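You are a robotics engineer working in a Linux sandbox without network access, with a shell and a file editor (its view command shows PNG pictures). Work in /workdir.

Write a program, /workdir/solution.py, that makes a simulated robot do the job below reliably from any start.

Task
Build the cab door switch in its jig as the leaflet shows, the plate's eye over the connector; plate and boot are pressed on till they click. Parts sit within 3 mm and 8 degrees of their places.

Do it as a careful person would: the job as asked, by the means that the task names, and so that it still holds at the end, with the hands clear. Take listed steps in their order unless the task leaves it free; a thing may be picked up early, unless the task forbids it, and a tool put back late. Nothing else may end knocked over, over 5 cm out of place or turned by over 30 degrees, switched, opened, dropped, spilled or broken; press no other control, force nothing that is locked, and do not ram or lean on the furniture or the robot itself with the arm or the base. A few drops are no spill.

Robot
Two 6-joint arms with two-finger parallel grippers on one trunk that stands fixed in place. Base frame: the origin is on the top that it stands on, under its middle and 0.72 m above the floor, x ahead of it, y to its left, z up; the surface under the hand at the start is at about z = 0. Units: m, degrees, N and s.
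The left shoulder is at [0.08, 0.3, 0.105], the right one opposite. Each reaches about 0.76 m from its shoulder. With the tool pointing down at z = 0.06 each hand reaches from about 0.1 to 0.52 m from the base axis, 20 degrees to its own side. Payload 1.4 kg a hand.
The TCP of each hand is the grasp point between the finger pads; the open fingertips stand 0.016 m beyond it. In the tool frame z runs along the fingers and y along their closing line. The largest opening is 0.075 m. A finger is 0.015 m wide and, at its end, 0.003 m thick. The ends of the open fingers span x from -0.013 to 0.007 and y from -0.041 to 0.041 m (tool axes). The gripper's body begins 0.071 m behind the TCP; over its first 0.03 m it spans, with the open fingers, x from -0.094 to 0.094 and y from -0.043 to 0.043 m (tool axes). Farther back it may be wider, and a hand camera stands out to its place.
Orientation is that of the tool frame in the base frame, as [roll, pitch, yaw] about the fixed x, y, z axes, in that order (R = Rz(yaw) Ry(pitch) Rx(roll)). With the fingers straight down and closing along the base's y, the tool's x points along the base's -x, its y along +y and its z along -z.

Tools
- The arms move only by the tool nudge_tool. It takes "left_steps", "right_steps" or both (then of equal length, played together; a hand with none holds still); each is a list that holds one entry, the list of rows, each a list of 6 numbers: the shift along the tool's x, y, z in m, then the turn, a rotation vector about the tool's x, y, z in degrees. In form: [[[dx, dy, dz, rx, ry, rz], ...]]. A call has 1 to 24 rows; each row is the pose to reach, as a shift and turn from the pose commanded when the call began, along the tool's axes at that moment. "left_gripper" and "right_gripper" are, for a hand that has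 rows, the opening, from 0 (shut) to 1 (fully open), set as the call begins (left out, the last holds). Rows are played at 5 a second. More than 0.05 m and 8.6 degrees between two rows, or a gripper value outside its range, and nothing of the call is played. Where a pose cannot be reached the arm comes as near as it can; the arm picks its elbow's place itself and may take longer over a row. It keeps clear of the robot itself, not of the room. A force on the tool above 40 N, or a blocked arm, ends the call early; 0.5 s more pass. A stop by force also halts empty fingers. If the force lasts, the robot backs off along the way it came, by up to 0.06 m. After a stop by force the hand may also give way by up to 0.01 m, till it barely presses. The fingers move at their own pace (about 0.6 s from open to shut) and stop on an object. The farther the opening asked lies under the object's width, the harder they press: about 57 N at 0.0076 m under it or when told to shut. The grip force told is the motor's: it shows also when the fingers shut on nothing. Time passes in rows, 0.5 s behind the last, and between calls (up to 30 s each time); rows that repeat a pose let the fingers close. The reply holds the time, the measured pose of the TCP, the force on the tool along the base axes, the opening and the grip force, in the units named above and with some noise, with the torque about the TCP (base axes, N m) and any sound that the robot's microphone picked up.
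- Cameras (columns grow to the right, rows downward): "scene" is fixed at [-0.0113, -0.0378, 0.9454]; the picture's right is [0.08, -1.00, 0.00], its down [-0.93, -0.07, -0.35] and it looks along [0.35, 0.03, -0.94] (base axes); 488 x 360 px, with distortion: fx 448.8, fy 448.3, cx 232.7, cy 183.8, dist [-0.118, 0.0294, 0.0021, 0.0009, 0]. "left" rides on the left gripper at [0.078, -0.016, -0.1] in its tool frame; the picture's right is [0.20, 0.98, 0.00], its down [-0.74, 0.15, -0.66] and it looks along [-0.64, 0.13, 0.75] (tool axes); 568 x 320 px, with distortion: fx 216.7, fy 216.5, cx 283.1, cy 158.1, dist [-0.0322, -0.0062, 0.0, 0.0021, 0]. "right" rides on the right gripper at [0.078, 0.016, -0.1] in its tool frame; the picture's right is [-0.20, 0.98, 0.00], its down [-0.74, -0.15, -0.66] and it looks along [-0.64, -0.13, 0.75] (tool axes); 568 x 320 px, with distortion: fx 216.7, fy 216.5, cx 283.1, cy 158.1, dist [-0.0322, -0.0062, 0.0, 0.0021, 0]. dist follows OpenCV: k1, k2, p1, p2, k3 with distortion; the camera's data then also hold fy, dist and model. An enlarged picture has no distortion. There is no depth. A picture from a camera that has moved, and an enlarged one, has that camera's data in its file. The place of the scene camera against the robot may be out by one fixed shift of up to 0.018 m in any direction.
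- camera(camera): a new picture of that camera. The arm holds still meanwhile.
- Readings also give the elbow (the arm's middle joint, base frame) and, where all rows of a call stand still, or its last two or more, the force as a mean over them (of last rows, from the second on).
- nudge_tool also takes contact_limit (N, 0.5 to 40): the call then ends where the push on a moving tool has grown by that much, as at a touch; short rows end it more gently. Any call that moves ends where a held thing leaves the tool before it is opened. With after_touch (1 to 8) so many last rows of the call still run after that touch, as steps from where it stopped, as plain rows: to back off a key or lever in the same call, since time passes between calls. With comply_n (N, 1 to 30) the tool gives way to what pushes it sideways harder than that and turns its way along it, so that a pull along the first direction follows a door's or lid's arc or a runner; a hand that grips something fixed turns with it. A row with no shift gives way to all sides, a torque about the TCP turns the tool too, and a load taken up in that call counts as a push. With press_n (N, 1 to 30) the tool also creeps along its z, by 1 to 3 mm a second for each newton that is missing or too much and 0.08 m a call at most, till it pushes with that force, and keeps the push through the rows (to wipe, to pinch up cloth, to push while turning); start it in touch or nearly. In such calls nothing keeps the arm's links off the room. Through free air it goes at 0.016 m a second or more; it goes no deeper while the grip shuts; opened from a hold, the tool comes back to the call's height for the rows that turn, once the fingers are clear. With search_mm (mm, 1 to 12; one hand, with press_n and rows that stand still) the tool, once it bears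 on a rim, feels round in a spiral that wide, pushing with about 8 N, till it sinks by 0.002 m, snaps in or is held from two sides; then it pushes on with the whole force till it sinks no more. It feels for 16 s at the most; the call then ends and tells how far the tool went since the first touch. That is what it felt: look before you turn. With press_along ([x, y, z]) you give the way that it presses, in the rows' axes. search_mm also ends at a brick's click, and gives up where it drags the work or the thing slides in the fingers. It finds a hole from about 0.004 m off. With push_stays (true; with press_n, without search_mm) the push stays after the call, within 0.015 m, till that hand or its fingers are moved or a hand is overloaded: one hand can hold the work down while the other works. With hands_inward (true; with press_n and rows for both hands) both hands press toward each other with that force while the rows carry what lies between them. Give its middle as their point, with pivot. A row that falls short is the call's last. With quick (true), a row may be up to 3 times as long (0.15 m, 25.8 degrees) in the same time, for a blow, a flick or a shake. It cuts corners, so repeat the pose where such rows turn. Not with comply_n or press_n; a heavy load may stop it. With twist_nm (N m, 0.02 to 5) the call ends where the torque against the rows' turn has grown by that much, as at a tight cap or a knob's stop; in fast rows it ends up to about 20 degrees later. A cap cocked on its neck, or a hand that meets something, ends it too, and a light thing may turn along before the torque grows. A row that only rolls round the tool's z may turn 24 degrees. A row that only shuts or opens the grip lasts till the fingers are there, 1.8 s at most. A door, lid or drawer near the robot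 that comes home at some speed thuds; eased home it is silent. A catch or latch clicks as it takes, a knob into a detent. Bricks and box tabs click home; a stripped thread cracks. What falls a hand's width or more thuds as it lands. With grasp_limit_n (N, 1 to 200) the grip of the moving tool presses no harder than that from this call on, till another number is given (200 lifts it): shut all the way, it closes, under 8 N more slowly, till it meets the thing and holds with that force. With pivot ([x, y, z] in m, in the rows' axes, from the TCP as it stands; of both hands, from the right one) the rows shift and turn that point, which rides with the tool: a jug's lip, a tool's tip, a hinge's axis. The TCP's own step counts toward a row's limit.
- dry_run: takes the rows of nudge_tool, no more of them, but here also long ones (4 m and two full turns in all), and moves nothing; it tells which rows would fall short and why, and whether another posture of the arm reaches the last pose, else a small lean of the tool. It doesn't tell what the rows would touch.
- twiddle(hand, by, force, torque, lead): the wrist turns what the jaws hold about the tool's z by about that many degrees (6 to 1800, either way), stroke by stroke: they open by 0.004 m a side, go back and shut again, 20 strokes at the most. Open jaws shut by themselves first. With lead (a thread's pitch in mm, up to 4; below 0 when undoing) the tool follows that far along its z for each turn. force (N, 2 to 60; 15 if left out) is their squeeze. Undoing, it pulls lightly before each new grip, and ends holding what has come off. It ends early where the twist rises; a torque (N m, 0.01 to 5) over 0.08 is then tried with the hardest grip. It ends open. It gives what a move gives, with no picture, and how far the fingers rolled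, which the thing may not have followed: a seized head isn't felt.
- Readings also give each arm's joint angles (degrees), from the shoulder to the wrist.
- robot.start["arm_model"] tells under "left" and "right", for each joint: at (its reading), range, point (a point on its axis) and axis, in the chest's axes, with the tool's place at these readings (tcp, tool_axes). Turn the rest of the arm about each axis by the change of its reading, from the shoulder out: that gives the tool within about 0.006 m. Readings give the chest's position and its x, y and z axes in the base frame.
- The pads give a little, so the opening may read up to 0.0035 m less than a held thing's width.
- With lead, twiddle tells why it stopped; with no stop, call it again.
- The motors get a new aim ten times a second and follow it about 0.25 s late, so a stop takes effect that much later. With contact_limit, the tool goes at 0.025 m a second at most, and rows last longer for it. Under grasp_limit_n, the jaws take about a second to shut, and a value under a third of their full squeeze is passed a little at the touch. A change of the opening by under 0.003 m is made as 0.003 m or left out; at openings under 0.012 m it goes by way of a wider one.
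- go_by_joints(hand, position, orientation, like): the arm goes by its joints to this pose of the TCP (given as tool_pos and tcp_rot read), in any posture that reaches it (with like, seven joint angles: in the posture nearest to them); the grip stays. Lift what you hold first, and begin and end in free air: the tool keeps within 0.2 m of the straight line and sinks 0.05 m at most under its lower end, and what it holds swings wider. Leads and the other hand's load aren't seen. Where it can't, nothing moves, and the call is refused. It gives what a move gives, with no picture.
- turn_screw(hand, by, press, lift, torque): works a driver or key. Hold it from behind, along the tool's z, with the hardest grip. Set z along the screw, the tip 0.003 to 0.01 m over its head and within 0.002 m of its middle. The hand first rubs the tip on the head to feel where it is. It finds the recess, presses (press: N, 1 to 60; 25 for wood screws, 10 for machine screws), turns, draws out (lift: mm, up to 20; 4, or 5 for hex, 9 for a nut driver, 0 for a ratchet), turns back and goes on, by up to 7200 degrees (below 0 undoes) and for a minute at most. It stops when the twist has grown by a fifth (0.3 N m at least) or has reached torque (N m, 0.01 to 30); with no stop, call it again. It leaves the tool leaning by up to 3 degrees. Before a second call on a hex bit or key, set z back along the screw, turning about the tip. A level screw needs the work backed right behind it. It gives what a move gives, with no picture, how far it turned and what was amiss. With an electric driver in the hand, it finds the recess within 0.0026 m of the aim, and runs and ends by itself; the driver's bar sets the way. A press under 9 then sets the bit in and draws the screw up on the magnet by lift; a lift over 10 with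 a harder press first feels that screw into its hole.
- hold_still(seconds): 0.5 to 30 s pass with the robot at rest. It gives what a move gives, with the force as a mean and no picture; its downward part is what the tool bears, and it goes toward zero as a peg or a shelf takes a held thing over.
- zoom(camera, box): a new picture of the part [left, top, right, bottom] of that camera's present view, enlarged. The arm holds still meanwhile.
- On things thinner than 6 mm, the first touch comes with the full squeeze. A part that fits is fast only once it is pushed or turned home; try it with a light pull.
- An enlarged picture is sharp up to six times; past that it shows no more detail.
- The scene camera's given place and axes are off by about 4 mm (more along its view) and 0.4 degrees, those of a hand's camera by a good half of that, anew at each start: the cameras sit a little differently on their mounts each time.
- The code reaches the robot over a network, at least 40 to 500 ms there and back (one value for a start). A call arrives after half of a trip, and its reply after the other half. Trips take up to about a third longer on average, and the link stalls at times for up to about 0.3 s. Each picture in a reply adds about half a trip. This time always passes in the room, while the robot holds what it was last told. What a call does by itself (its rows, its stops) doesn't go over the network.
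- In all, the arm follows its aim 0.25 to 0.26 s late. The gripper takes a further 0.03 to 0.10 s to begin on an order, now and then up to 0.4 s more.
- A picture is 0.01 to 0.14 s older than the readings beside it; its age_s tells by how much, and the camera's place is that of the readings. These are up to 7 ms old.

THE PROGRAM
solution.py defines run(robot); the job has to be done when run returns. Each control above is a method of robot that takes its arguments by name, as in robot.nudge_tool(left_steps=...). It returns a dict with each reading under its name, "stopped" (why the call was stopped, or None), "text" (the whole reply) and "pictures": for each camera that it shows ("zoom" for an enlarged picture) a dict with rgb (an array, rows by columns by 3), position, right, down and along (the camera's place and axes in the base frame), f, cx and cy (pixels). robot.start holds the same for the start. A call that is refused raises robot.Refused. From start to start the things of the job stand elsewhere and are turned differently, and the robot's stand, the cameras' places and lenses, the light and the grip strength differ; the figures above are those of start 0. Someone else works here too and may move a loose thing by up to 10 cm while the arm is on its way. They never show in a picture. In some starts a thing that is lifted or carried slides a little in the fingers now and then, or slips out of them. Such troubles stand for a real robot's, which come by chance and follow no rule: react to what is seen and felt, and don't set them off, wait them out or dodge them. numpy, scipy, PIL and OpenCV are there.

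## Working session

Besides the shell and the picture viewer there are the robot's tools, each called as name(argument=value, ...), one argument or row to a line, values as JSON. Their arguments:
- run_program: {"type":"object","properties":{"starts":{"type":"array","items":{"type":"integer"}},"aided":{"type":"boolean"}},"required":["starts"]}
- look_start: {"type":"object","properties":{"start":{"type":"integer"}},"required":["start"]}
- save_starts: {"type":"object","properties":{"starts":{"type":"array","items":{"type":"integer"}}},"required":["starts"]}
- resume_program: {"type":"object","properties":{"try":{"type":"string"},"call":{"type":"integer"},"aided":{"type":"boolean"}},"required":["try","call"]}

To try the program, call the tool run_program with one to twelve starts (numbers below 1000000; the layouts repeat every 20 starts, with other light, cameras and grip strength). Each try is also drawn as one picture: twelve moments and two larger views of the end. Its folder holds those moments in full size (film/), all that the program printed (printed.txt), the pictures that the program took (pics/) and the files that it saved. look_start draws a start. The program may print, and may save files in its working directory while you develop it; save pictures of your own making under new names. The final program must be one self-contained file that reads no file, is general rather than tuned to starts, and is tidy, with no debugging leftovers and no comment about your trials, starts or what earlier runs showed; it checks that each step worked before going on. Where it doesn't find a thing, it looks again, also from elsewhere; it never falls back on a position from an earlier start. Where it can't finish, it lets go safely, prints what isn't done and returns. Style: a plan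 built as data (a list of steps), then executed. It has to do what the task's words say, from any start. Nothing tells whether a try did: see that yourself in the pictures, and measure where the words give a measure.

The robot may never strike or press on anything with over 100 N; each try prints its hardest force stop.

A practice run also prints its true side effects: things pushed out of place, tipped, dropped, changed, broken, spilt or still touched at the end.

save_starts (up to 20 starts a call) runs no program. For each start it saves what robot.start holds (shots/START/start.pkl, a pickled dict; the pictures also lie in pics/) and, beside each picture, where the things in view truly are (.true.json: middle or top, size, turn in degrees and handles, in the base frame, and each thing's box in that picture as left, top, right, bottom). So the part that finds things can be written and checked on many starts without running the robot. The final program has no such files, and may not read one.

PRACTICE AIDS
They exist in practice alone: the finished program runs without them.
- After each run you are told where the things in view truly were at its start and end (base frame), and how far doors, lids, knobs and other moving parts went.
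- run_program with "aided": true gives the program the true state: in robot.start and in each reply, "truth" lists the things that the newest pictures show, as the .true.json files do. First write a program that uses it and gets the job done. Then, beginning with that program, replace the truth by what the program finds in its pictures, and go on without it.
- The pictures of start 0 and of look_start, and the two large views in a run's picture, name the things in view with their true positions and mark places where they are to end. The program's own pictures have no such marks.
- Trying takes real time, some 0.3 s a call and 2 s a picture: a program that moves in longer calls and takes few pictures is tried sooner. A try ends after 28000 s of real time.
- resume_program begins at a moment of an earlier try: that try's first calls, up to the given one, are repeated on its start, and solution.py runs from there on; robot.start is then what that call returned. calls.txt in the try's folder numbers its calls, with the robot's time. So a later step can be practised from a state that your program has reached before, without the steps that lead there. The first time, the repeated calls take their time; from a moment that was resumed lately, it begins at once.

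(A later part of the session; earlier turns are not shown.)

```bash
cd /workdir; cat src/e_arm.py
```

```text
# ---------------------------------------------------------------- the arms

JOINTS = [0, 1, 3, 4, 5, 6]
APPROACH = np.array([1, 1, 1, -1, 1, 1])
RUN_UP = np.array([1.0, 1.8, 1.5, 1.5, 1.5, 1.5]) * DEG
EASE = (1, 1, 0.6, 0.3, 0.15, 0.05, 0)
DRAG = np.array([0.15, 0.57, 0.2, 0.2, 0.3, 0.25]) * DEG
STIFFNESS = np.array([80, 80, 80, 10, 10, 10])
TIP = 16 * MM
FINGER_GREY = (47, 48, 44)
NO_POINTS = np.zeros((0, 3))
# Balls that fill the left arm: link (upper arm, forearm, wrist, hand), middle in its axes, and radius, in mm.
BALLS = np.array([
    (0, -21, -5, 15, 55), (0, 32, 4, 5, 59), (0, 98, 0, 0, 39), (0, 150, 0, 0, 38), (0, 200, 0, 0, 40), (0, 258, 0, 0, 48),
    (1, 44, -10, 30, 49), (1, 100, 2, 29, 31), (1, 146, 4, 21, 32), (1, 203, 0, 12, 39), (1, 255, -3, -3, 47),
    (2, 79, 3, 32, 34), (2, 107, 0, 23, 32),
    (3, -46, 0, -151, 32), (3, -93, -7, -96, 9), (3, -97, 46, -61, 1), (3, -88, -55, -71, 7), (3, -39, 37, -72, 4),
    (3, -42, -42, -83, 7), (3, 0, 36, -74, 6), (3, 6, -30, -69, 3), (3, 86, -17, -110, 9), (3, 26, -9, -115, 5),
    (3, 3, 48, -22, 8), (3, -4, -39, -29, 18), (3, -11, 0, -4, 9)])
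LINKS, RADII = BALLS[:, 0], BALLS[:, 4] * MM
FOOT = np.array([86, 208, 48]) * MM    # the inner front top corner of the box round the left arm's foot
ROOM = 16 * MM                         # the robot does not come nearer than this to itself


class Trouble(Exception):
    """Something did not go as planned. It uses up so many of a step's attempts."""
    attempts = 1


class Lost(Trouble):
    """A search of the whole bench has not found a part."""
    attempts = 4


class Slip(Trouble):
    """A part has left the fingers near a place."""

    def __init__(self, part, place):
        super().__init__(f"the {part.name} has slipped out of the fingers")
        self.place = place


def shortfall(shares):
    """Grows as any of the shares falls below one."""
    return np.square(np.maximum(1 - np.asarray(shares), 0)).sum()


def camera_pose(picture):
    u, _, v = np.linalg.svd(np.c_[picture["right"], picture["down"], picture["along"]])
    return pose(picture["position"], u @ v)


class Arm:
    """One arm. Joint vectors are in the motors' readings; poses are true ones, as far as known.

    offsets and shift are the errors of the readings, and fix is the shift as a recent look at the
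    jig has put it right. aim is what the motors were last told, and drag the part of it that friction takes up.
    part is what the hand holds, hold its pose in the tool frame and span the opening at which it
    was taken. heard_click stays set from a click till it is cleared.
    """

    def __init__(self, robot, side):
        self.robot, self.side = robot, side
        self.sign = 1 if side == "left" else -1
        start = robot.start
        model, chest = start["arm_model"][side], np.array(start["chest position"])
        self.axes = unit(np.array(model["axis"])[JOINTS])
        self.points = np.array(model["point"])[JOINTS] + chest
        self.zero = np.array(model["at"])[JOINTS] * DEG
        self.limits = np.array(model["range"])[JOINTS].T * DEG
        u, _, v = np.linalg.svd(np.array(model["tool_axes"]).T)
        self.home = pose(model["tcp"] + chest, u @ v)
        self.base = self.points[0] * [1, 1, 0]
        self.offsets = np.zeros(6)
        self.shift = self.fix = np.eye(4)
        self.take(start)
        self.aim, self.drag = self.joints, np.zeros(6)
        self.lens = start["pictures"][side]
        self.mount = inv(self.forward(self.joints)) @ camera_pose(self.lens)
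        self.cast = self.colour_cast()
        self.parked = pose([0.22, 0.335 * self.sign, 0.135], hand_axes(0))
        self.parked_balls = self.balls(self.nearest(self.parked))
        self.mishaps = []     # tool poses at which something has gone wrong
        self.knows_fingers = False
        self.sightings = []
        self.part, self.hold, self.span = None, np.eye(4), 0.0
        self.heard_click = False

    @property
    def carried(self):
        return self.tool @ self.hold

    @property
    def load(self):
        """The corners of what the hand holds, in the tool frame."""
        return NO_POINTS if self.part is None else apply(self.hold, self.part.shape.corners)

    # Kinematics

    def chain(self, joints):
        """The tool's pose, and each joint's axis and place."""
        T, axes, points = np.eye(4), [], []
        for axis, point, swing in zip(self.axes, self.points, joints - self.zero):
            axes.append(T[:3, :3] @ axis)
            points.append(T[:3, :3] @ point + T[:3, 3])
            R = turn(axis * swing)
            T = T @ pose(point - R @ point, R)
        return T @ self.home, np.array(axes), np.array(points)

    def forward(self, joints):
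        return self.chain(joints)[0]

    def jacobian(self, joints):
        T, axes, points = self.chain(joints)
        return np.c_[np.cross(axes, T[:3, 3] - points), axes].T

    def balls(self, joints):
        T, axes, points = self.chain(joints)
        frames = [pose(points[k], axes_along(np.cross(points[k + 1] - points[k], axes[k]), axes[k])) for k in (1, 2, 3)] + [T]
        return np.vstack([apply(frame, BALLS[LINKS == k, 1:4] * [MM, self.sign * MM, MM]) for k, frame in enumerate(frames)])

    def room(self, joints, opening, others):
        """How far the arm stays from itself, from the camera post and the feet, and from each set of other balls."""
        balls, hand = self.balls(joints), apply(self.forward(joints), hand_points(round(opening / MM)))
        own, *across = (cdist(balls, centres) - RADII - RADII[:, None] for centres in (balls, *others))
        post = np.hypot(balls[:, 0] - 0.049 + 0.46 * balls[:, 2], balls[:, 1]) - 0.027 - RADII
        feet = np.linalg.norm(np.maximum((np.abs(hand) - FOOT) * [1, -1, 1], 0), axis=1)
        return np.array([own[LINKS > 1][:, LINKS == 0].min(), post.min(), feet.min(), *(gaps.min() for gaps in across)])

    def nearest(self, tool, joints=None):
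        """The joint angles that bring the tool nearest to a pose, its place counting most."""
        if joints is None:
            joints = self.zero.copy()
            joints[0] += self.axes[0, 2] * bearing(apply(tool, [-0.045, 0, -0.13]) - self.base)
            joints[5] += self.axes[5, 2] * wrap(bearing(tool[:3, 1]) - bearing(self.forward(joints)[:3, 1]))
        goal, weights = inv(self.fix) @ tool, np.repeat([1, 0.1], 3)
        low, high = self.limits + [[DEG], [-DEG]]
        for _ in range(20):
            joints = np.clip(joints, low, high)
            J = self.jacobian(joints + self.offsets) * weights[:, None]
            miss = difference(goal, self.forward(joints + self.offsets)) * weights
            pull = J.T @ miss
            J = J * ~((joints <= low) & (pull < 0) | (joints >= high) & (pull > 0))
            step = np.linalg.solve(J.T @ J + (1e-6 + miss @ miss) * np.eye(6), J.T @ miss)
            if np.abs(step).max() < 1e-4:
                break
            joints = joints + step * min(1, 0.5 / np.abs(step).max())
        return np.clip(joints, low, high)

    def tool_at(self, joints):
        return self.fix @ self.forward(joints + self.offsets)

    @property
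    def tool(self):
        return self.tool_at(self.joints)

    def joints_for(self, tool):
        """The joint angles for a tool pose, or None where it is out of reach."""
        joints = self.nearest(tool)
        miss = difference(self.tool_at(joints), tool) / STEP
        return joints if np.abs(miss).max() < 0.3 else None

    def strain(self, joints):
        """Grows as joints near their ends, as the arm stretches and as the elbow swings out to the side."""
        room = np.minimum(joints - self.limits[0], self.limits[1] - joints) / (np.array([10, 10, 10, 4, 28, 10]) * DEG)
        elbow = self.chain(joints)[2][2]
        return shortfall([*room, joints[2] / (50 * DEG)]) + 4 * shortfall([(0.4 + elbow[1]) / 0.04])

    # Moving

    def take(self, reply):
        self.reply = reply
        read = pose(reply[self.side + "_tool_pos"],
                    Rotation.from_euler("xyz", reply[self.side + "_tcp_rot"], degrees=True).as_matrix())
        rough = np.array(reply[self.side + "_joint angles"])[JOINTS] * DEG
        J, miss = self.jacobian(rough) / STEP[:, None], difference(read, self.forward(rough)) / STEP
        self.joints = rough + np.linalg.solve(J.T @ J + np.eye(6) / DEG ** 2, J.T @ miss)
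        self.opening = max(reply[self.side + "_opening"], 0)
        self.force = np.array(reply[self.side + "_contact_force"])

    def rows(self, aims):
        """Joint aims as the robot takes them; a turn goes on past a half turn rather than jumping round."""
        back, rows = inv(self.forward(self.aim)), [np.zeros(6)]
        for aim in aims:
            row = difference(back @ self.forward(aim), np.eye(4)) / np.repeat([1, DEG], 3)
            if np.linalg.norm(row - rows[-1]) > 180:
                row[3:] -= 360 * unit(row[3:])
            rows.append(row)
        return {self.side + "_steps": [np.array(rows[1:]).tolist()]}

    def objection(self, path):
        """What the robot has against a path of joint angles, or None."""
        text = self.robot.dry_run(**self.rows(path[::-(len(path) // 25 + 1)][::-1]))["text"]
        if "fall short" in text: print('   dry',self.side,text[text.find('('):][:130])
        return text if "fall short" in text else None

    def play(self, aims, opening=None, **options):
        """Sends joint aims as rows, and tells whether all of them were played."""
        if opening is not None:
            options[self.side + "_gripper"] = float(np.clip(opening / 0.075, 0, 1))
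        for start in range(0, len(aims), 24):
            chunk = aims[start:start + 24]
            reply = self.robot.nudge_tool(**self.rows(chunk), **options)
            self.take(reply)
            said = reply["text"].lower()
            self.heard_click |= "snap" in said or "click" in said
            self.aim = chunk[-1]
            if reply["stopped"] or "short by" in said:
                print('   !!',self.side,reply["stopped"],said[said.find('row'):][:120] if 'short by' in said else '')
                self.aim, self.drag = self.joints, np.zeros(6)
                if "held thing left" in said:
                    self.lose_hold()
                return False
        return True

    def check_hold(self):
        if self.part is not None and self.opening < 0.55 * self.span:
            self.lose_hold()

    def lose_hold(self):
        part, self.part = self.part, None
        if part is not None:
            raise Slip(part, (self.tool @ self.hold)[:3, 3])

    def spaced(self, waypoints):
        """Joint aims through the waypoints, within the joints' ranges and no farther apart than a row may be."""
        aims, last = [], self.aim
        for goal in waypoints:
            goal = np.clip(goal, *(self.limits + [[0.3 * DEG], [-0.3 * DEG]]))
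            steps = [self.jacobian(joints) @ (goal - last) for joints in (last, goal)]
            length = max(max(np.linalg.norm(s[:3]) / 0.03, np.linalg.norm(s[3:]) / (7 * DEG)) for s in steps)
            aims += list(np.linspace(last, goal, int(length) + 2)[1:])
            last = goal
        return aims

    def line(self, goal, joints, stride=0.02):
        """Joint angles along a straight line from where the joints put the tool."""
        start = self.tool_at(joints)
        step, path = difference(goal, start), []
        count = int(max(np.linalg.norm(step[:3]) / stride, np.linalg.norm(step[3:]) / (6 * DEG))) + 1
        for k in range(count):
            joints = self.nearest(moved(start, step * (k + 1) / count), joints)
            path.append(joints)
        return path

    def land(self, joints, which=np.ones(6), by=(), **options):
        """Runs the chosen joints up to their angles from the usual side, so that friction acts as foreseen."""
        goal = np.where(which, joints + APPROACH * DRAG, self.aim - self.drag)
        self.drag = which * APPROACH * DRAG
        if self.play(self.spaced([*by, *(goal - share * which * APPROACH * RUN_UP for share in EASE)]), **options):
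            self.aim = self.aim - 0.4 * which * np.clip(joints - self.joints, -2 * DEG, 2 * DEG)
        self.check_hold()

    def follow(self, path, **options):
        """Moves the joints along a short path from where they are, allowing for friction."""
        rest = self.aim - self.drag - self.joints
        self.drag = DRAG * np.clip((path[-1] - self.joints) / (0.15 * DEG), -1, 1)
        self.play(self.spaced([joints + rest + self.drag for joints in path]), **options)
        self.check_hold()

    def glide(self, goal, stride=0.006, **options):
        self.follow(self.line(goal, self.joints, stride), **options)

    def lowered(self, joints, height):
        """The joints with the shoulder alone turned till the held part is at a height."""
        joints = joints.copy()
        for _ in range(3):
            here, there = ((self.tool_at(joints + step * np.eye(6)[1]) @ self.hold)[2, 3] for step in (0, 0.01))
            joints[1] += 0.01 * (height - here) / (there - here)
        return joints

    def press(self, point, most, travel):
        """Pushes straight down on a point ever harder, till something clicks or gives way, and eases off again."""
        start, rest = self.tool, self.aim
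        force = np.r_[-Z, np.cross(point - start[:3, 3], -Z)]
        give = self.jacobian(self.joints).T @ force / STIFFNESS
        for push in np.arange(0, most, 4.0):
            if self.heard_click or start[2, 3] - self.tool[2, 3] > travel:
                break
            if not self.play(self.spaced([rest + (push + more) * give for more in (2, 4, 4)])):
                break
            print('    press',push+4,self.force,((self.tool[:3,3]-start[:3,3])/MM).round(1),self.heard_click)
        self.drag = np.zeros(6)
        self.play(self.spaced(np.linspace(self.aim, self.joints, 5)[1:]))

    def grip(self, opening, force=200):
        self.play([self.aim] * 2, opening, grasp_limit_n=force)

    # Seeing

    def blocker(self):
        return hand_shape(round(self.opening / MM)), self.tool, 0.8 * MM

    def picture(self, box):
        reply = self.robot.zoom(camera=self.side, box=[float(b) for b in box])
        return View({**reply["pictures"]["zoom"], "cast": self.cast}, self.tool @ self.mount, [self.blocker()])

    def colour_cast(self):
        """What the camera and the light add to every tone, judged by the grey of the fingers."""
        view, points = View(self.lens, self.mount), hand_shape(round(self.opening / MM)).inner
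        tones = view.sample(view.project(points[view.open_to(points) & (points[:, 2] > -0.06)]), 1.5)
        return 0.85 * (np.median(tones[:, 1]) + np.median(tones - tones[:, 1:2], axis=0) - tone_of(FINGER_GREY))

    def unseen(self, tool, points, blockers):
        """The share of the points that the camera would not show with the open hand at a pose."""
        view = View(self.lens, tool @ self.mount, [(hand_shape(75), tool, 5 * MM), *blockers])
        return (~view.open_to(points)).sum() / max(len(points), 1)

    def look_at(self, points, margin=0.008):
        """An enlarged picture that holds the points."""
        p = apply(inv(self.tool @ self.mount), points)
        size = np.array(self.lens["rgb"].shape[1::-1], float)
        pixels = [self.lens["cx"], self.lens["cy"]] + self.lens["f"] * p[:, :2] / np.maximum(p[:, 2:], 0.03)
        pad = self.lens["f"] * margin / max(p[:, 2].mean(), 0.03)
        low, high = np.clip([pixels.min(axis=0) - pad, pixels.max(axis=0) + pad], 0, size)
        half = size * np.clip(((high - low) / size).max(), 1 / 6, 1) / 2
        centre = np.clip((low + high) / 2, half, size - half)
        return self.picture([*(centre - half), *(centre + half)])

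    def find_own_fingers(self):
        """Corrects the camera's mount by where the fingers show."""
        fingers = hand_shape(round(self.opening / MM))
        view = self.look_at(apply(self.tool, fingers.edges[fingers.edges[:, 0, 2] > -0.03, 0]))
        view.camera, view.blockers = self.mount, []
        spread = [3 * MM] * 3 + [0.15 * DEG] * 3
        fits = [fit_shape(fingers, [view], pose(x * X), spread, (6, 4, 2, 1, 0.6), np.eye(4)) for x in (-0.005, 0, 0.005)]
        best = max(fits, key=lambda fit: fit.score)
        if best.score > 0.5:
            self.mount = inv(best.pose) @ self.mount
        return best.score > 0.5
```

```bash
cd /workdir; cat src/g_bench.py
```

```text
# ---------------------------------------------------------------- the bench: where things are

STATIONS = [(side, 0.25, y, 90) for side in (1, -1) for y in (0.28, 0.17, 0.06)]
MORE_STATIONS = [(side, x, y, heading) for side in (1, -1)
                 for x, y, heading in ((0.22, 0.1, 45), (0.22, 0.22, 130), (0.2, 0.26, 20), (0.2, 0.04, 115))]
DETOURS = sorted((np.array([-back, 0, up]) for back in (0, 0.015, 0.03, 0.06) for up in np.arange(0, 0.08, 0.01)),
                 key=lambda shift: shift[2] - 1.5 * shift[0])
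NUDGES = np.array(list(itertools.product(range(-3, 3), range(-2, 3), range(3)))) * 0.02
BULGES = [np.zeros(3)] + [turn(k * np.pi / 4 * Z) @ (size * X) for size in (0.04, 0.08, 0.13) for k in range(8)]
SLANTS = [np.zeros(3)] + [turn(k * np.pi / 4 * Z) @ (size * X) for size in (0.4, 0.8, 1.5) for k in range(8)]
NEIGHBOURS = sorted(np.array(list(itertools.product((-CELL, 0, CELL), (-CELL, 0, CELL), [0]))), key=np.linalg.norm)
LEVELS = (0.01, 0.024, 0.048)
OFFSET_SPREAD = np.array([1.0, 0.9, 1.2, 3.0, 1.6, 2.8]) * DEG


class Bench:
    """The two arms and what they have seen of the bench."""

    def __init__(self, robot):
        self.arms = [Arm(robot, "right"), Arm(robot, "left")]
        self.jig = None
        self.walls = [(TRUNK, np.eye(4))]
        self.boards = []
        self.loose = {}       # the loose parts' poses on the bench
        self.built = {}       # the fitted parts' poses in the jig
        self.pictures = []
        self.let_downs = []   # places where a close look did not show the part

    def other(self, arm):
        return self.arms[arm is self.arms[0]]

    # Keeping clear

    def fixtures(self, but=None):
        jig = [] if self.jig is None else [(JIG, self.jig)]
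        return jig + self.boards + [(part.shape, self.jig @ T) for part, T in self.built.items() if part is not but]

    def things(self, but=None):
        return self.fixtures(but) + [(part.shape, T) for part, T in self.loose.items() if part is not but]

    def fixture_gap(self, points):
        return np.min([shape.gap_to(apply(inv(T), points)) for shape, T in self.fixtures()], axis=0)

    @staticmethod
    def gaps(tool, opening, things, load=NO_POINTS):
        """How far the hand, with the points of its load, stays from each thing."""
        opening = round(opening / MM)
        points, back = apply(tool, np.vstack([hand_points(opening), load])), inv(tool)
        return np.array([min(shape.gap_to(apply(inv(T), points)).min(),
                             hand_shape(opening).gap_to(apply(back @ T, shape.corners)).min()) for shape, T in things])

    def effort(self, arm, tool, opening, but=None, others=None, margin=0.005):
        """Grows as a pose strains the arm or brings it near anything; the other arm is parked unless its balls are given."""
        joints = arm.joints_for(tool)
        if joints is None:
            return np.inf
        near = [(shape, T) for shape, T in self.things(but) if np.linalg.norm(T[:3, 3] - tool[:3, 3]) < 0.2]
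        hand = apply(tool, hand_points(round(opening / MM)))
        levers = np.linalg.norm(hand - tool[:3, 3], axis=1)
        shares = [*self.gaps(tool, opening, near) / margin, *self.gaps(tool, opening, self.walls) / 0.02,
                  (hand[:, 2] / (0.002 + 0.08 * levers))[levers > 0.03].min(),
                  *arm.room(joints, opening, others or [self.other(arm).parked_balls]) / ROOM]
        mishaps = sum(np.abs(difference(tool, other) / STEP).max() < 14 for other in arm.mishaps)
        return arm.strain(joints) + 0.05 * joints[5] ** 2 + 4 * shortfall(shares) + mishaps

    def vantage(self, arm, tools, points, but):
        """An easy pose from which the points show: one of these, the first ones for choice, or one close by."""
        best, blockers = (np.inf, tools[0]), [(shape, T, -MM) for shape, T in self.things(but)]
        options = [(12 * np.linalg.norm(shift) + 0.15 * k, shifted(tool, shift)) for k, tool in enumerate(tools) for shift in NUDGES]
        for extra, tool in sorted(options, key=first):
            if extra < best[0] - 0.15:
                cost = extra + self.effort(arm, tool, 0.075, margin=0.018) + 3 * arm.unseen(tool, points, blockers)
                best = min(best, (cost, tool), key=first)
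        return best[1]

    # Moving about

    def swerves(self, arm, poses, seeds, opening):
        """A straight way and ways bowed aside; those that should keep the robot clear of itself come first."""
        other = self.other(arm)
        balls, options = [other.balls(other.joints)], []
        for bulge in BULGES:
            way = [shifted(T, np.sin(a) * bulge) for T, a in zip(poses, np.linspace(0, np.pi, len(poses)))]
            rooms = np.array([arm.room(arm.nearest(T, joints), opening, balls) for T, joints in zip(way, seeds)])
            lack = shortfall((rooms - np.minimum(rooms[[0, -1]].min(axis=0) - ROOM, 0)) / ROOM)
            if not bulge.any() and lack < 0.1:
                yield way
            else:
                lack += 0.3 * shortfall([self.gaps(T, opening, self.walls).min() / 0.02 for T in way[1::2]])
                options.append((lack + 3 * np.linalg.norm(bulge), way))
        yield from (way for _, way in sorted(options, key=first)[:8])

    def raised(self, poses, opening, load):
        """The poses of a way, moved so that the hand and its load stay above and off everything known."""
        floor = 0.04 if len(load) else 0.055 if self.loose else 0.105
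        obstacles, detours = self.things() + self.walls, []
        for T in poses:
            lift = max(floor - apply(T, np.vstack([hand_points(round(opening / MM)), load]))[:, 2].min(), 0) * Z
            shifts = DETOURS if T[0, 3] > 0.18 else [shift for shift in DETOURS if shift[0] == 0]
            clear = (shift for shift in shifts if self.gaps(shifted(T, lift + shift), opening, obstacles, load).min() > 0.014)
            detours.append(np.abs(lift + next(clear, 0.03 * Z)))
        return [shifted(T, shift) for T, shift in zip(poses, maximum_filter1d(np.array(detours), 5, axis=0) * [-1, 1, 1])]

    def route(self, arm, goal, opening, *onward):
        """Joint angles on a safe way to the goal, and straight on to further poses, that the robot agrees to; or None."""
        last, start, end = arm.nearest(goal), arm.tool[:3, 3], goal[:3, 3]
        count = int(max(np.linalg.norm(end - start) / 0.026, np.abs(last - arm.joints).max() / (6 * DEG))) + 2
        seeds = np.linspace(arm.joints, last, count)
        straight = [pose(place, arm.tool_at(joints)[:3, :3]) for place, joints in zip(np.linspace(start, end, count), seeds)]
        for way in self.swerves(arm, straight, seeds, opening):
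            way = self.raised(way, opening, arm.load)
            path = arm.line(way[0], arm.joints) + [arm.nearest(T, joints) for T, joints in zip(way[1:], seeds[1:])]
            path += arm.line(goal, path[-1])[:-1] + [arm.nearest(goal, last)]
            for tool in onward:
                path += arm.line(tool, path[-1])
            objection = arm.objection(path)
            if objection is None:
                return path
            if "no clear posture" in objection:
                break
        return None

    def gets_to(self, arm, goal, opening=None):
        """Takes a hand to a pose; tells whether it got there."""
        arm.fix = arm.shift
        for _ in range(2):
            path = self.route(arm, goal, max(arm.opening, opening or 0))
            if path is None:
                break
            arm.land(path[-1], by=path[:-1], opening=opening)
            if np.linalg.norm(difference(arm.tool, arm.tool_at(path[-1]))[:3]) < 0.02:
                return True
            if arm.reply["stopped"]:
                break
        arm.mishaps.append(goal)
        return False

    def travel(self, arm, goal, opening=None):
        if not self.gets_to(arm, goal, opening):
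            raise Trouble(f"the {arm.side} hand was held up on its way")

    def lift(self, arm, height):
        """Raises a hand, on a slant where it would else come too near the robot itself."""
        other = self.other(arm)

        def cost(slant):
            tools = [shifted(arm.tool, share * height * (Z + slant)) for share in (0.4, 1)]
            rooms = [arm.room(arm.nearest(T, arm.joints), arm.opening, [other.balls(other.joints)]) / ROOM for T in tools]
            gaps = [self.gaps(T, arm.opening, self.things() + self.walls, arm.load).min() / 0.005 for T in tools]
            return np.linalg.norm(slant) + 3 * shortfall(rooms) + 0.3 * shortfall(gaps)
        for slant in sorted(SLANTS, key=cost)[:10]:
            path = arm.line(shifted(arm.tool, height * (Z + slant)), arm.joints, 0.006)
            if arm.objection(path) is None:
                if slant.any(): print('  slant',slant.round(2))
                arm.follow(path)
                return

    def go_and_look(self, arm, tools, points=NO_POINTS, part=None):
        """Takes a hand to an easy pose near one of these, to see the points of a part; the other hand is parked."""
        self.park(self.other(arm))
        if not any(self.gets_to(arm, self.vantage(arm, tools, points, part), 0.075) for _ in range(4)):
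            raise Trouble(f"the {arm.side} hand finds no place to look from")

    def park(self, arm):
        arm.fix = arm.shift
        if np.abs(difference(arm.tool_at(arm.nearest(arm.parked)), arm.tool) / STEP).max() > 15:
            self.travel(arm, arm.parked)

    # The jig, and the arms' errors as it shows them

    def sight_jig(self, arm, joints, view):
        fit = fit_fixture(JIG, view, self.jig, 0.06)
        if fit.score > 0.6 and fit.seen > 150:
            arm.sightings.append((joints, inv(view.camera) @ fit.pose, fit.information))
            self.calibrate()

    def calibrate(self):
        """Finds the jig's pose and the arms' errors that agree best with all sightings.

        The errors leave each hand's place at its starting posture nearly as it is read.
        """
        def unpack(x):
            errors = x[4:].reshape(2, 9)
            return pose(x[:3] * MM, turn(x[3] * DEG * Z)), errors[:, :6] * DEG, errors[:, 6:] * MM
        noise = np.diag((np.repeat([0.7, 0.3], 3) * STEP) ** 2)
        seen = [(k, arm, joints, arm.mount @ jig, np.linalg.cholesky(np.linalg.inv(noise + np.linalg.inv(information))).T)
                for k, arm in enumerate(self.arms) for joints, jig, information in arm.sightings]

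        def misfit(x):
            place, offsets, shifts = unpack(x)
            errors = [weights @ difference(shifted(arm.forward(joints + offsets[k]) @ jig, shifts[k]), place)
                      for k, arm, joints, jig, weights in seen]
            at_home = [shifts[k] + (arm.forward(arm.zero + offsets[k]) - arm.home)[:3, 3] for k, arm in enumerate(self.arms)]
            return np.concatenate([*errors, *offsets / OFFSET_SPREAD, *np.divide(at_home, 2.5 * MM), x[2:3] / 0.3])
        start = np.r_[self.jig[:2, 3] / MM, 0, bearing(self.jig[:3, 0]) / DEG,
                      *[np.r_[arm.offsets / DEG, arm.shift[:3, 3] / MM] for arm in self.arms]]
        self.jig, offsets, shifts = unpack(least_squares(misfit, start, loss="soft_l1", f_scale=2.0, max_nfev=12).x)
        for k, arm in enumerate(self.arms):
            arm.offsets = offsets[k]
            arm.shift = arm.fix = pose(shifts[k])

    # Looking over the bench

    def views(self, since=0):
        """The pictures of the bench, one by one, with their cameras placed as is now known."""
        for arm, joints, picture in self.pictures[since:]:
            tool = arm.shift @ arm.forward(joints + arm.offsets)
            yield View(picture, tool @ arm.mount, [(hand_shape(75), tool, 2 * MM)] + [(shape, T, 0) for shape, T in self.walls]
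                       + [(part.shape, self.jig @ T, 2 * MM) for part, T in self.built.items()])

    def sweep(self, side, x, y, heading):
        """Takes a hand to a station and pictures the band of bench before its fingers."""
        arm = self.arms[side > 0]
        self.park(self.other(arm))
        if not self.gets_to(arm, pose([x, y * side, 0.135], hand_axes(-side * heading * DEG)), 0.075):
            return
        arm.knows_fingers = arm.knows_fingers or arm.find_own_fingers()
        height, width = arm.lens["rgb"].shape[:2]
        for left in (0.04, 0.46):
            view = arm.picture([left * width, 0, (left + 0.5) * width, 0.5 * height])
            self.pictures.append((arm, arm.joints, view.picture))

    def find_jig(self):
        for arm in self.arms:
            arm.glide(pose([0.24, *arm.tool[1:3, 3]], arm.tool[:3, :3]), 0.028)
        for stations in (STATIONS, MORE_STATIONS):
            for station in stations:
                self.sweep(*station)
            self.jig = find_fixture(JIG, self.views(), GREEN, 0.04, 0.1)
            if self.jig is not None:
                return
        raise Trouble("the jig is nowhere to be seen")

    def learn_arms(self):
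        """Sights the jig from several sides with each hand, and then places the walls and the kit board."""
        for (arm, joints, _), view in zip(self.pictures, self.views()):
            if view.inside(view.project(self.jig[:3, 3]), 20):
                self.sight_jig(arm, joints, view)
        self.walls[1:] = find_leaflets(self.views(), self.jig)
        for arm in self.arms:
            for swing, height in ((50, 0.125), (-10, 0.085), (-75, 0.11)):
                R = hand_axes(bearing(self.jig[:3, 3] - arm.base) - arm.sign * swing * DEG)
                self.go_and_look(arm, [pose(self.jig[:3, 3] + 0.02 * R[:, 0] + height * Z, R)])
                view = arm.look_at(apply(self.jig, JIG.corners), 0.025)
                self.pictures.append((arm, arm.joints, view.picture))
                self.sight_jig(arm, arm.joints, view)
        if min(len(arm.sightings) for arm in self.arms) < 2:
            raise Trouble("the jig could not be made out well enough")
        del self.walls[1:]
        self.walls += find_leaflets(self.views(), self.jig)
        board = find_fixture(BOARD, self.views(), SLATE, 0.06, 0.16)
        self.boards = [] if board is None else [(BOARD, board)]

    def spot(self, part, view, rests, cells):
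        """What may be the part in these squares of bench, or on top of the things that stand in front of them."""
        cells, grid = np.reshape(cells, (-1, 3)), slides(0.6 * CELL)[::37]
        raised = [cell for level in LEVELS for cell in cells + (view.eye - cells) * level / view.eye[2]
                  if np.any((self.fixture_gap(cell + grid - 0.004 * Z) < 0) & (self.fixture_gap(cell + grid + 0.004 * Z) > 0))]
        return self.weighed(part, detect(part, view, rests, cells) + detect(part, view, rests, raised))

    def weighed(self, part, rated):
        """The ratings, less where the part would hang in the air or lie inside something, or the jig's lettering looks like a coil."""
        def soundness(T):
            points = apply(T, np.vstack([part.shape.inner, part.shape.corners]))
            gaps = self.fixture_gap(points)
            lettering = part is SPRING and LETTERING.gap_to(apply(inv(self.jig) @ T, [part.shape.middle]))[0] < 0.012
            support = np.interp(min(gaps.min(), points[:, 2].min()), [0.005, 0.012], [1, 0.5])
            return (gaps > -0.0015).mean() * support * (0.55 if lettering else 1)
        return [(value * soundness(T), T) for value, T in rated]

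    def verdict(self, part, found, since):
        """The rating and the pose of the likeliest find by all the pictures; less where a close look has not shown it."""
        rated = [(value - 0.2 * sum(other is part and alike(part, T, place, 0.02, 180) for other, place in self.let_downs), T)
                 for value, T in self.weighed(part, cross_check(part, self.views(since), found))]
        print('  candidates',part.name,[(round(float(v),2),(T[:3,3]/MM).round().tolist(),round(angle(T[:3,2],Z)/DEG)) for v,T in distinct(part,rated,2)])
        return max(rated + [(0.0, None)], key=first)

    def find_lying(self, part, since=0):
        """The likeliest find of the part anywhere in the pictures; other ways of lying are tried when the usual one fails."""
        found = []
        for rests in ([part.rests] if part is SPRING else [part.rests[:1], part.rests[1:]]):
            found += [hit for view in self.views(since) for hit in self.spot(part, view, rests, busy_cells(part, view))]
            best = self.verdict(part, found, since)
            if best[0] > SURE:
                break
        return best

    def find_leaning(self, part, since, near):
        """The likeliest find of the part leaning at any angle on something near a place."""
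        views = [(view, np.reshape(busy_cells(part, view), (-1, 3))) for view in self.views(since)]
        found, best = [], (0.0, None)
        for cell in np.add(near * [1, 1, 0], NEIGHBOURS):
            space = cell + slides(0.03)[::53] + 0.02 * Z
            sights = [(view.open_to(space).mean() ** 2 * view.scale(cell), view) for view, busy in views
                      if np.any(np.linalg.norm(busy - cell, axis=1) < CELL) and view.open_to(space).mean() > 0.5]
            for _, view in sorted(sights, key=first)[::-1][:2]:
                if best[0] < SURE:
                    found += self.spot(part, view, part.leanings, [cell])
                    best = self.verdict(part, found, since)
        return best

    def bare_spots(self):
        """The places on the bench round which the newest pictures show nothing."""
        spots = np.array(list(itertools.product(np.arange(0.14, 0.37, 0.025), np.arange(-0.3, 0.31, 0.025), [0])))
        for shape, T in self.things() + self.walls:
            spots = spots[shape.gap_to(apply(inv(T), spots + 0.005 * Z)) > 0.05]
        disc = slides(0.045)[::17]
        disc, bare = disc[np.linalg.norm(disc, axis=1) < 0.045], np.zeros(len(spots), bool)
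        for view in self.views():
            for k, spot in enumerate(spots):
                area = (spot + disc)[view.open_to(spot + disc)]
                if len(area) > 0.85 * len(disc):
                    bare[k] = pick_pixels(view.corners[:, :, None], view.project(area)).max() < 0.002
        return spots[bare]

    def find_parts(self):
        for part in PARTS:
            value, T = self.find_lying(part)
            if value > LIKELY:
                self.loose[part] = T

    def look_round(self, part, near):
        """Pictures the bench round a place from two sides."""
        arm, near = self.arms[int(near[1] > 0)], near * [1, 1, 0]
        area = near + slides(0.05)[::97] + 0.01 * Z
        self.park(self.other(arm))
        for swing in (55, -35):
            R = hand_axes(bearing(near - arm.base) - arm.sign * swing * DEG)
            if self.gets_to(arm, self.vantage(arm, [pose(near + 0.04 * R[:, 0] + 0.125 * Z, R)], area, part), 0.075):
                self.pictures.append((arm, arm.joints, arm.look_at(area, 0.025).picture))

    def review(self, part, since, near):
        """The likeliest find of the part lying anywhere in the pictures, or leaning near a place."""
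        best = self.find_lying(part, since)
        return best if best[0] > SURE else max(best, self.find_leaning(part, since, near), key=first)

    def comb(self, part, near, stations, since):
        """Sweeps from one station after another, the nearest first, and gives the likeliest find; a faint one gets a close look."""
        for station in sorted(stations, key=lambda s: (s[0] * near[1] < 0, abs(s[0] * (s[2] + 0.03) - near[1]))):
            self.sweep(*station)
            best = self.find_lying(part, len(self.pictures) - 2)
            if best[0] > SURE:
                return best
        best = self.review(part, since, near)
        if FAINT < best[0] <= LIKELY:
            since, near = len(self.pictures), best[1][:3, 3]
            self.look_round(part, near)
            best = self.review(part, since, near)
        return best

    def search(self, part, near):
        """Looks afresh for a part: round a place, and then over the whole bench."""
        since = len(self.pictures)
        if on_bench(near):
            self.look_round(part, near)
        value, T = self.find_lying(part, since)
        for stations, enough in ((STATIONS, SURE), (MORE_STATIONS, LIKELY)):
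            if value <= enough:
                value, T = self.comb(part, near, stations, since)
        if value <= LIKELY:
            raise Lost(f"the {part.name} is nowhere to be seen")
        self.loose[part] = T
```

```bash
cd /workdir; sed -n 1,300p src/h_job.py
```

```text
# ---------------------------------------------------------------- picking up and putting in

PITCHES = np.array([0, -12, 12, -22, 25, -29, 33, 40, 45]) * DEG
REGRASP = 3.0   # the cost of laying a part down and taking it anew
RIM = np.array([(x, y, 15) for x, y in rectangle((-36, 40), (-30, 30))]) * MM


@dataclass
class Grasp:
    place: np.ndarray     # the part on the bench
    tool: np.ndarray
    point: np.ndarray     # where the fingers take the part, in its own frame
    width: float          # of the part between the pads
    cost: float
    firm: bool = True     # whether the part may be put in with this grasp
    arm: Arm = None
    opening: float = 0.075

    def above(self, part):
        """The pose from which the fingers go straight in."""
        return self.tool @ pose((apply(inv(self.tool) @ self.place, part.shape.corners)[:, 2].min() - TIP - 0.012) * Z)


def spins(part, count):
    return [pose(R=turn(2 * np.pi * k / count * Z)) for k in range(count if part.round else 1)]


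def facing(part, T, like):
    return with_spin(T, like) if part.round else T


def pinch(part, place, side, pitch, point, width):
    """The grasp of a point of the part that closes along a direction, as deep as the ground under the part allows."""
    down = unit(side * side[2] - Z)
    R = axes_along(down, side) @ turn(-pitch * Y)
    tool = pose(apply(place, point) - 0.011 * R[:, 2], R)
    spare = apply(tool, hand_points(round(width / MM)))[:16, 2].min() - apply(place, part.shape.corners)[:, 2].min() - 0.001
    cost = (pitch / (40 * DEG)) ** 2 + (5 * side[2] ** 2 if part.round else 0)
    return Grasp(place, shifted(tool, max(-spare, 0) / down[2] * down), point, width, cost)


def face_pinches(place):
    """The ways to lift a plate that stands on an edge, by its faces."""
    for point, way, pitch in itertools.product(((24, 8, 1), (24, -8, 1), (47, 0, 1)), (1, -1), PITCHES):
        grasp = pinch(PLATE, place, way * place[:3, 2], pitch, np.array(point) * MM, 0.002)
        yield replace(grasp, cost=grasp.cost + REGRASP + 1 + 2 * place[2, 2] ** 2, firm=False)


def collar_pinches(place):
    """The ways to lift a hemmed-in plate by its low collar, with the fingertips standing on the plate."""
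    for heading, pitch, roll in itertools.product(range(0, 360, 10), (0, -12, 12, -24, 24, -32), (0, -3, 3, -6, 6)):
        R = hand_axes(heading * DEG, pitch * DEG, roll * DEG)
        tool = pose(-R @ [np.interp(pitch, (-24, 0, 24), (-0.006, 0, 0.004)), 0, TIP], R)
        tool = shifted(tool, (0.0025 - apply(tool, hand_points(21))[:16, 2].min()) * Z)
        yield Grasp(place, place @ tool, 0.004 * Z, 0.018, REGRASP + 1 + (pitch / 50) ** 2 + (roll / 6) ** 2, firm=False)


def grips(part, place):
    """The ways to take a part as it lies."""
    ends = [place, place @ pose(2 * part.shape.middle, turn(np.pi * X))] if part is SPRING else [place]
    for pitch, T in itertools.product(PITCHES, ends):
        axis = T[:3, 2]
        if not part.round:
            sides = [T[:3, :3] @ side * way for side in part.sides for way in (1, -1)]
        elif abs(axis[2]) < 0.98:
            sides = [turn(roll * DEG * axis) @ unit(np.cross(axis, Z)) for roll in np.arange(0, 360, 22.5)]
        else:
            axis = np.sign(axis[2]) * Z
            sides = [hand_axes(heading * DEG)[:, 1] for heading in range(0, 360, 15) if axis[2] > 0 or part is not SPRING]
        for side in sides:
            if abs(side[2]) < (0.5 if part.round else 0.72):
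                squared = pose(T[:3, 3], axes_along(axis, side)) if part.round else T
                yield pinch(part, squared, side, pitch, part.grip * Z, part.width)
    if part is PLATE and place[2, 2] > 0.8:
        yield from collar_pinches(place)
    if part is PLATE and abs(place[2, 2]) <= 0.8:
        yield from face_pinches(place)


def releases(part, hold, width):
    """The ways to let a held part go on the bench: a cost, the pose that it settles in, and the hand's pose.

    Where the hand cannot lay the part flat, it may stand it on an edge from which it tips the right way.
    """
    corners, hand = part.shape.corners, hand_points(round(width / MM) + 12)
    for rest, spin, way in itertools.product(part.rests, spins(part, 2), (1, -1)):
        place = part.resting([rest])[0] @ spin
        _, closing, along = (place @ inv(hold))[:3, :3].T
        side = way * (closing if abs(closing[2]) < 0.3 else unit(np.cross(along, Z)))
        for tilt in np.arange(0, 80, 3) * DEG:
            T = pose(R=turn(tilt * side)) @ place
            edge = corners[apply(T, corners)[:, 2].argmin()]
            T = shifted(T, apply(place, edge) * [1, 1, 0] - apply(T, edge))
            lever, tool = T[:3, :3] @ (part.shape.middle - edge), T @ inv(hold)
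            if tilt > 0 and lever @ np.cross(Z, side) < 0.22 * lever[2]:
                break
            heights, pitch = apply(tool, hand)[:, 2], angle(tool[:3, 2], -Z)
            if heights[:32].min() > -0.002 and heights[32:].min() > 0.004 and pitch < 66 * DEG:
                quarters = np.searchsorted([45, 120], angle(place[:3, 2], Z) / DEG)
                yield REGRASP * (1 + quarters) + tilt / (80 * DEG) + (pitch / (70 * DEG)) ** 2, place, tool
                break


class Job(Bench):
    """Builds the switch."""

    def __init__(self, robot):
        super().__init__(robot)
        self.clicked = set()
        self.known_prospects = {}
        self.trail = np.zeros(3)   # where the part now wanted was last known to be
        self.aside = 1

    def seat(self, part, height):
        return shifted(self.jig @ (POCKET if part is HOUSING else self.built[HOUSING]), height * Z)

    def blockers(self, but=None):
        held = [(arm.part.shape, arm.carried) for arm in self.arms if arm.part not in (None, but)]
        return [(shape, T, 0.5 * MM) for shape, T in self.things(but) + held] + [arm.blocker() for arm in self.arms]

    # Choosing how to take a part

    def placing(self, arm, part, hold):
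        """The cost of the best way to put in a part that is held so, and its pose as it begins to enter."""
        options = []
        for spin in spins(part, 12):
            entry = self.seat(part, part.mouth) @ spin
            tools = [shifted(entry, rise * Z) @ inv(hold) for rise in (0.015, part.release + part.spare - part.mouth)]
            options.append((sum(self.effort(arm, tool, part.width + 0.008, part) for tool in tools), entry))
        return min(options, key=first)

    def prospects(self, arm, part, hold):
        """What it costs to put in a part that is held so, and what it costs to lay it down and take it anew."""
        key = (arm.side, part.name, *hold.round(3).ravel())
        if key not in self.known_prospects:
            anew = min([4 * REGRASP] + [way[0] for way in releases(part, hold, part.width)])
            self.known_prospects[key] = self.placing(arm, part, hold)[0], anew
        return self.known_prospects[key]

    def grasps(self, part, place, arms):
        """The grasps within reach, those first that are easiest to take and to go on from; costs are reckoned as needed."""
        def taking(grasp):
            if self.gaps(grasp.tool, grasp.width + 0.003, [(part.shape, grasp.place)]).min() < 0:
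                return np.inf
            extra, grasp.opening = min((extra + self.effort(grasp.arm, grasp.tool, grasp.width + room, part), grasp.width + room)
                                       for room, extra in ((0.018, 0), (0.01, 0.4)))
            return extra

        def going_on(grasp):
            return min(self.prospects(grasp.arm, part, inv(grasp.tool) @ grasp.place)) if grasp.firm else 0
        queue = sorted((grasp.cost + 0.3 * abs(grasp.tool[1, 3] - arm.base[1]), k, [taking, going_on], replace(grasp, arm=arm))
                       for k, (grasp, arm) in enumerate(itertools.product(grips(part, place), arms)))
        while queue and np.isfinite(queue[0][0]):
            cost, k, terms, grasp = heapq.heappop(queue)
            if terms:
                heapq.heappush(queue, (cost + terms[0](grasp), k, terms[1:], grasp))
            else:
                yield replace(grasp, cost=cost)

    def choose(self, part, place, arms):
        """The easiest grasp; its cost is endless if there is none."""
        arm = max(arms, key=lambda arm: arm.sign * place[1, 3])
        return next(self.grasps(part, place, arms), Grasp(place, pose(place[:3, 3], hand_axes(0)), Z, part.width, np.inf, arm=arm))

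    def agreed_grasp(self, part, place, arm):
        """The easiest grasp of an arm to which the robot agrees to go."""
        refused = []
        for grasp in self.grasps(part, place, [arm]):
            if not any(angle(grasp.tool[:3, 2], T[:3, 2]) + angle(grasp.tool[:3, 1], T[:3, 1]) < 14 * DEG for T in refused):
                if self.route(arm, grasp.above(part), grasp.opening, grasp.tool @ pose(0.002 * Z)):
                    return grasp
                refused.append(grasp.tool)
                arm.mishaps.append(grasp.tool)
                if len(refused) > 15:
                    break
        raise Trouble(f"the {part.name} lies out of reach of the {arm.side} hand")

    def best_release(self, arm):
        """Where to lay the held part down so that it is easy to take again and put in; also the hand's pose there."""
        part, options = arm.part, []
        handy = (arm.carried[:3, 3] + self.jig[:3, 3]) / 2 * [1, 1, 0]
        spots = sorted(self.bare_spots(), key=lambda spot: np.linalg.norm(spot - handy))[:12:3]
        ways = distinct(part, [(-cost, place, tool) for cost, place, tool in releases(part, arm.hold, arm.span)], 2)
        for (k, spot), (value, place, tool), yaw in itertools.product(enumerate(spots), ways, range(0, 360, 30)):
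            at = pose(spot, turn(yaw * DEG * Z))
            if arm.joints_for(shifted(at @ tool, 0.03 * Z)) is not None:
                options.append((self.effort(arm, at @ tool, arm.span + 0.012) + 0.1 * k - value, at @ place, at @ tool))
        options = sorted((option for option in options if np.isfinite(option[0])), key=first)
        if not options:
            raise Trouble(f"there is no room to lay the {part.name} down")
        best = (np.inf, *options[0][1:])
        for cost, place, tool in options[:24]:
            if cost < best[0] - 0.5:
                best = min(best, (cost + self.choose(part, place, self.arms).cost, place, tool), key=first)
        return best

    # Picking up

    def close_look(self, arm, part, reach):
        view = arm.look_at(apply(self.loose[part], part.shape.corners), reach)
        view.blockers = self.blockers(part)
        return view

    def examine(self, part, grasp):
        """Looks at a loose part from two places near by, and gives what they show of its pose."""
        arm, heading = grasp.arm, bearing(grasp.tool[:3, 1]) - np.pi / 2
        lean = turn_vector(grasp.tool[:3, :3] @ hand_axes(heading).T)
        axes = [turn(share * lean) @ hand_axes(heading) for share in (0, 0.5, 1)]
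        self.aside, views, found = -self.aside, [], []
        for aside, height, reach, least in ((0.055, 0.085, 0.022, LIKELY - 0.08), (0, 0.065, 0, LIKELY)):
            middle = apply(self.loose[part], part.shape.middle)
            self.trail = middle * [1, 1, 0]
            tools = [pose(middle + way * aside * R[:, 1] - height * R[:, 2], R) for R in axes for way in (self.aside, -self.aside)]
            self.go_and_look(arm, tools, apply(self.loose[part], part.shape.corners), part)
            views.append(self.close_look(arm, part, 0.022 + reach))
            level = views[-1].on_level(views[-1].project(middle), 0.01)[0] * [1, 1, 0]
            cells = np.unique([level + (x, y, 0) for x, y in rectangle((-reach, reach), (-reach, reach))], axis=0)
            found += self.spot(part, views[-1], part.rests, cells)
            known = refit(part, views[-1], self.loose[part], 0.012, (-4, 0, 4))
            found.append((known[0] + 0.1, known[1].pose))
            rated = self.weighed(part, cross_check(part, views, found))
            print('  examine',part.name,[(round(float(v),2),(T[:3,3]/MM).round().tolist(),round(angle(T[:3,2],Z)/DEG),round(bearing(T[:3,0])/DEG)) for v,T in distinct(part,rated,2)])
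            value, self.loose[part] = max(rated + [(0, self.loose[part])],
                                          key=lambda item: item[0] + 0.1 * alike(part, item[1], self.loose[part]))
            if value < least:
                self.let_downs.append((part, self.loose.pop(part)))
                raise Trouble(f"the {part.name} is not where it was seen")
        raised = self.fixture_gap(apply(self.loose[part], part.shape.corners)).min() < 0.006
        spread = np.array([15, 15, 12 if raised else 3, 8, 8, 10]) * STEP
        belief = Belief(self.loose[part], np.diag(spread ** 2), views[0].camera)
        for view in views:
            self.track(part, belief, view, 0.012)
        return belief

    def track(self, part, belief, view, reach):
        """Sharpens the belief by one more view; tells whether that showed the part."""
        value, fit = refit(part, view, belief.pose, reach, (-4, 0, 4))
        before, shown = belief.pose, value > 0.3 or fit.score > 0.65
        if shown:
            fit.pose = facing(part, fit.pose, belief.pose)
            belief.add(fit, view)
            self.loose[part] = belief.pose
        print('    track',round(value,2),round(fit.score,2),(difference(belief.pose,before)/STEP).round(1))
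        return shown

    def pick(self, part):
        """Takes a part up, and gives the grasp by which it did so."""
        if part not in self.loose:
            self.search(part, self.trail)
        grasp = self.choose(part, self.loose[part], self.arms)
        belief = self.examine(part, grasp)
        own, best = (self.choose(part, belief.pose, arms) for arms in ([grasp.arm], self.arms))
        if best.cost < own.cost - 1:
            grasp, belief = best, self.examine(part, best)
        grasp = self.agreed_grasp(part, belief.pose, grasp.arm)
        print('grasp',part.name,grasp.arm.side,round(grasp.cost,2),(grasp.tool[:3,3]/MM).round(),'tilt',round(angle(grasp.tool[:3,2],-Z)/DEG),'head',round(bearing(grasp.tool[:3,1])/DEG-90))
        belief.pose = self.loose[part] = grasp.place
        grasp.arm.mishaps.append(grasp.tool)
        self.reach_for(part, grasp, belief)
        self.close_on(part, grasp)
        grasp.arm.mishaps.pop()
        return grasp

    def reach_for(self, part, grasp, belief):
        """Brings the open fingers down round the part, looking at it on the way."""
        arm, point = grasp.arm, grasp.point
        above = (inv(grasp.tool) @ grasp.above(part))[2, 3]
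        self.travel(arm, grasp.above(part), grasp.opening)
        for back in (above + 0.007, above / 2, 0, 0, 0, 0, 0):
            if not self.track(part, belief, self.close_look(arm, part, 0.01), 0.007) and back < above / 2:
                raise Trouble(f"the {part.name} is no longer under the hand")
            goal = shifted(grasp.tool, apply(belief.pose, point) - apply(grasp.place, point))
            miss = difference(inv(goal) @ arm.tool, np.eye(4)) / STEP
            print('  at grasp',miss.round(1),arm.force)
            if np.linalg.norm(arm.force) > 7:
                arm.glide(arm.tool @ pose(-0.001 * Z))
                break
            if np.all(np.abs(miss) < [2.2, 2.0, 2.2, 4, 4, 4]):
                break
            arm.glide(goal @ pose(back * Z), contact_limit=14)
        if np.any(np.abs(miss) > [3.5, 3.5, 6.5 if part.round else 4.5, 6, 6, 6]):
            raise Trouble(f"the fingers do not get round the {part.name}")

    def close_on(self, part, grasp):
        """Shuts the fingers, which bring the part square between them, and lifts it."""
        arm = grasp.arm
        if not grasp.firm:
            arm.press(apply(self.loose[part], grasp.point), 8, 0.004)
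        hold = inv(arm.tool) @ self.loose[part]
        side = unit(Y - hold[1, 2] * hold[:3, 2]) if part.round else (hold @ inv(grasp.place) @ grasp.tool)[:3, 1]
        R = turn_onto(side, Y) @ hold[:3, :3]
        hold = pose(apply(hold, grasp.point) * [1, 0, 1] - R @ grasp.point, R)
        arm.grip(0, part.squeeze)
        print('  opening',round(arm.opening/MM,1),arm.reply[arm.side+'_grasp_force'])
        if not min(0.6 * grasp.width, grasp.width - 0.0035) < arm.opening < grasp.width + 0.003:
            raise Trouble(f"the fingers did not close squarely on the {part.name}")
        arm.part, arm.hold, arm.span = part, hold, arm.opening
        del self.loose[part]
```

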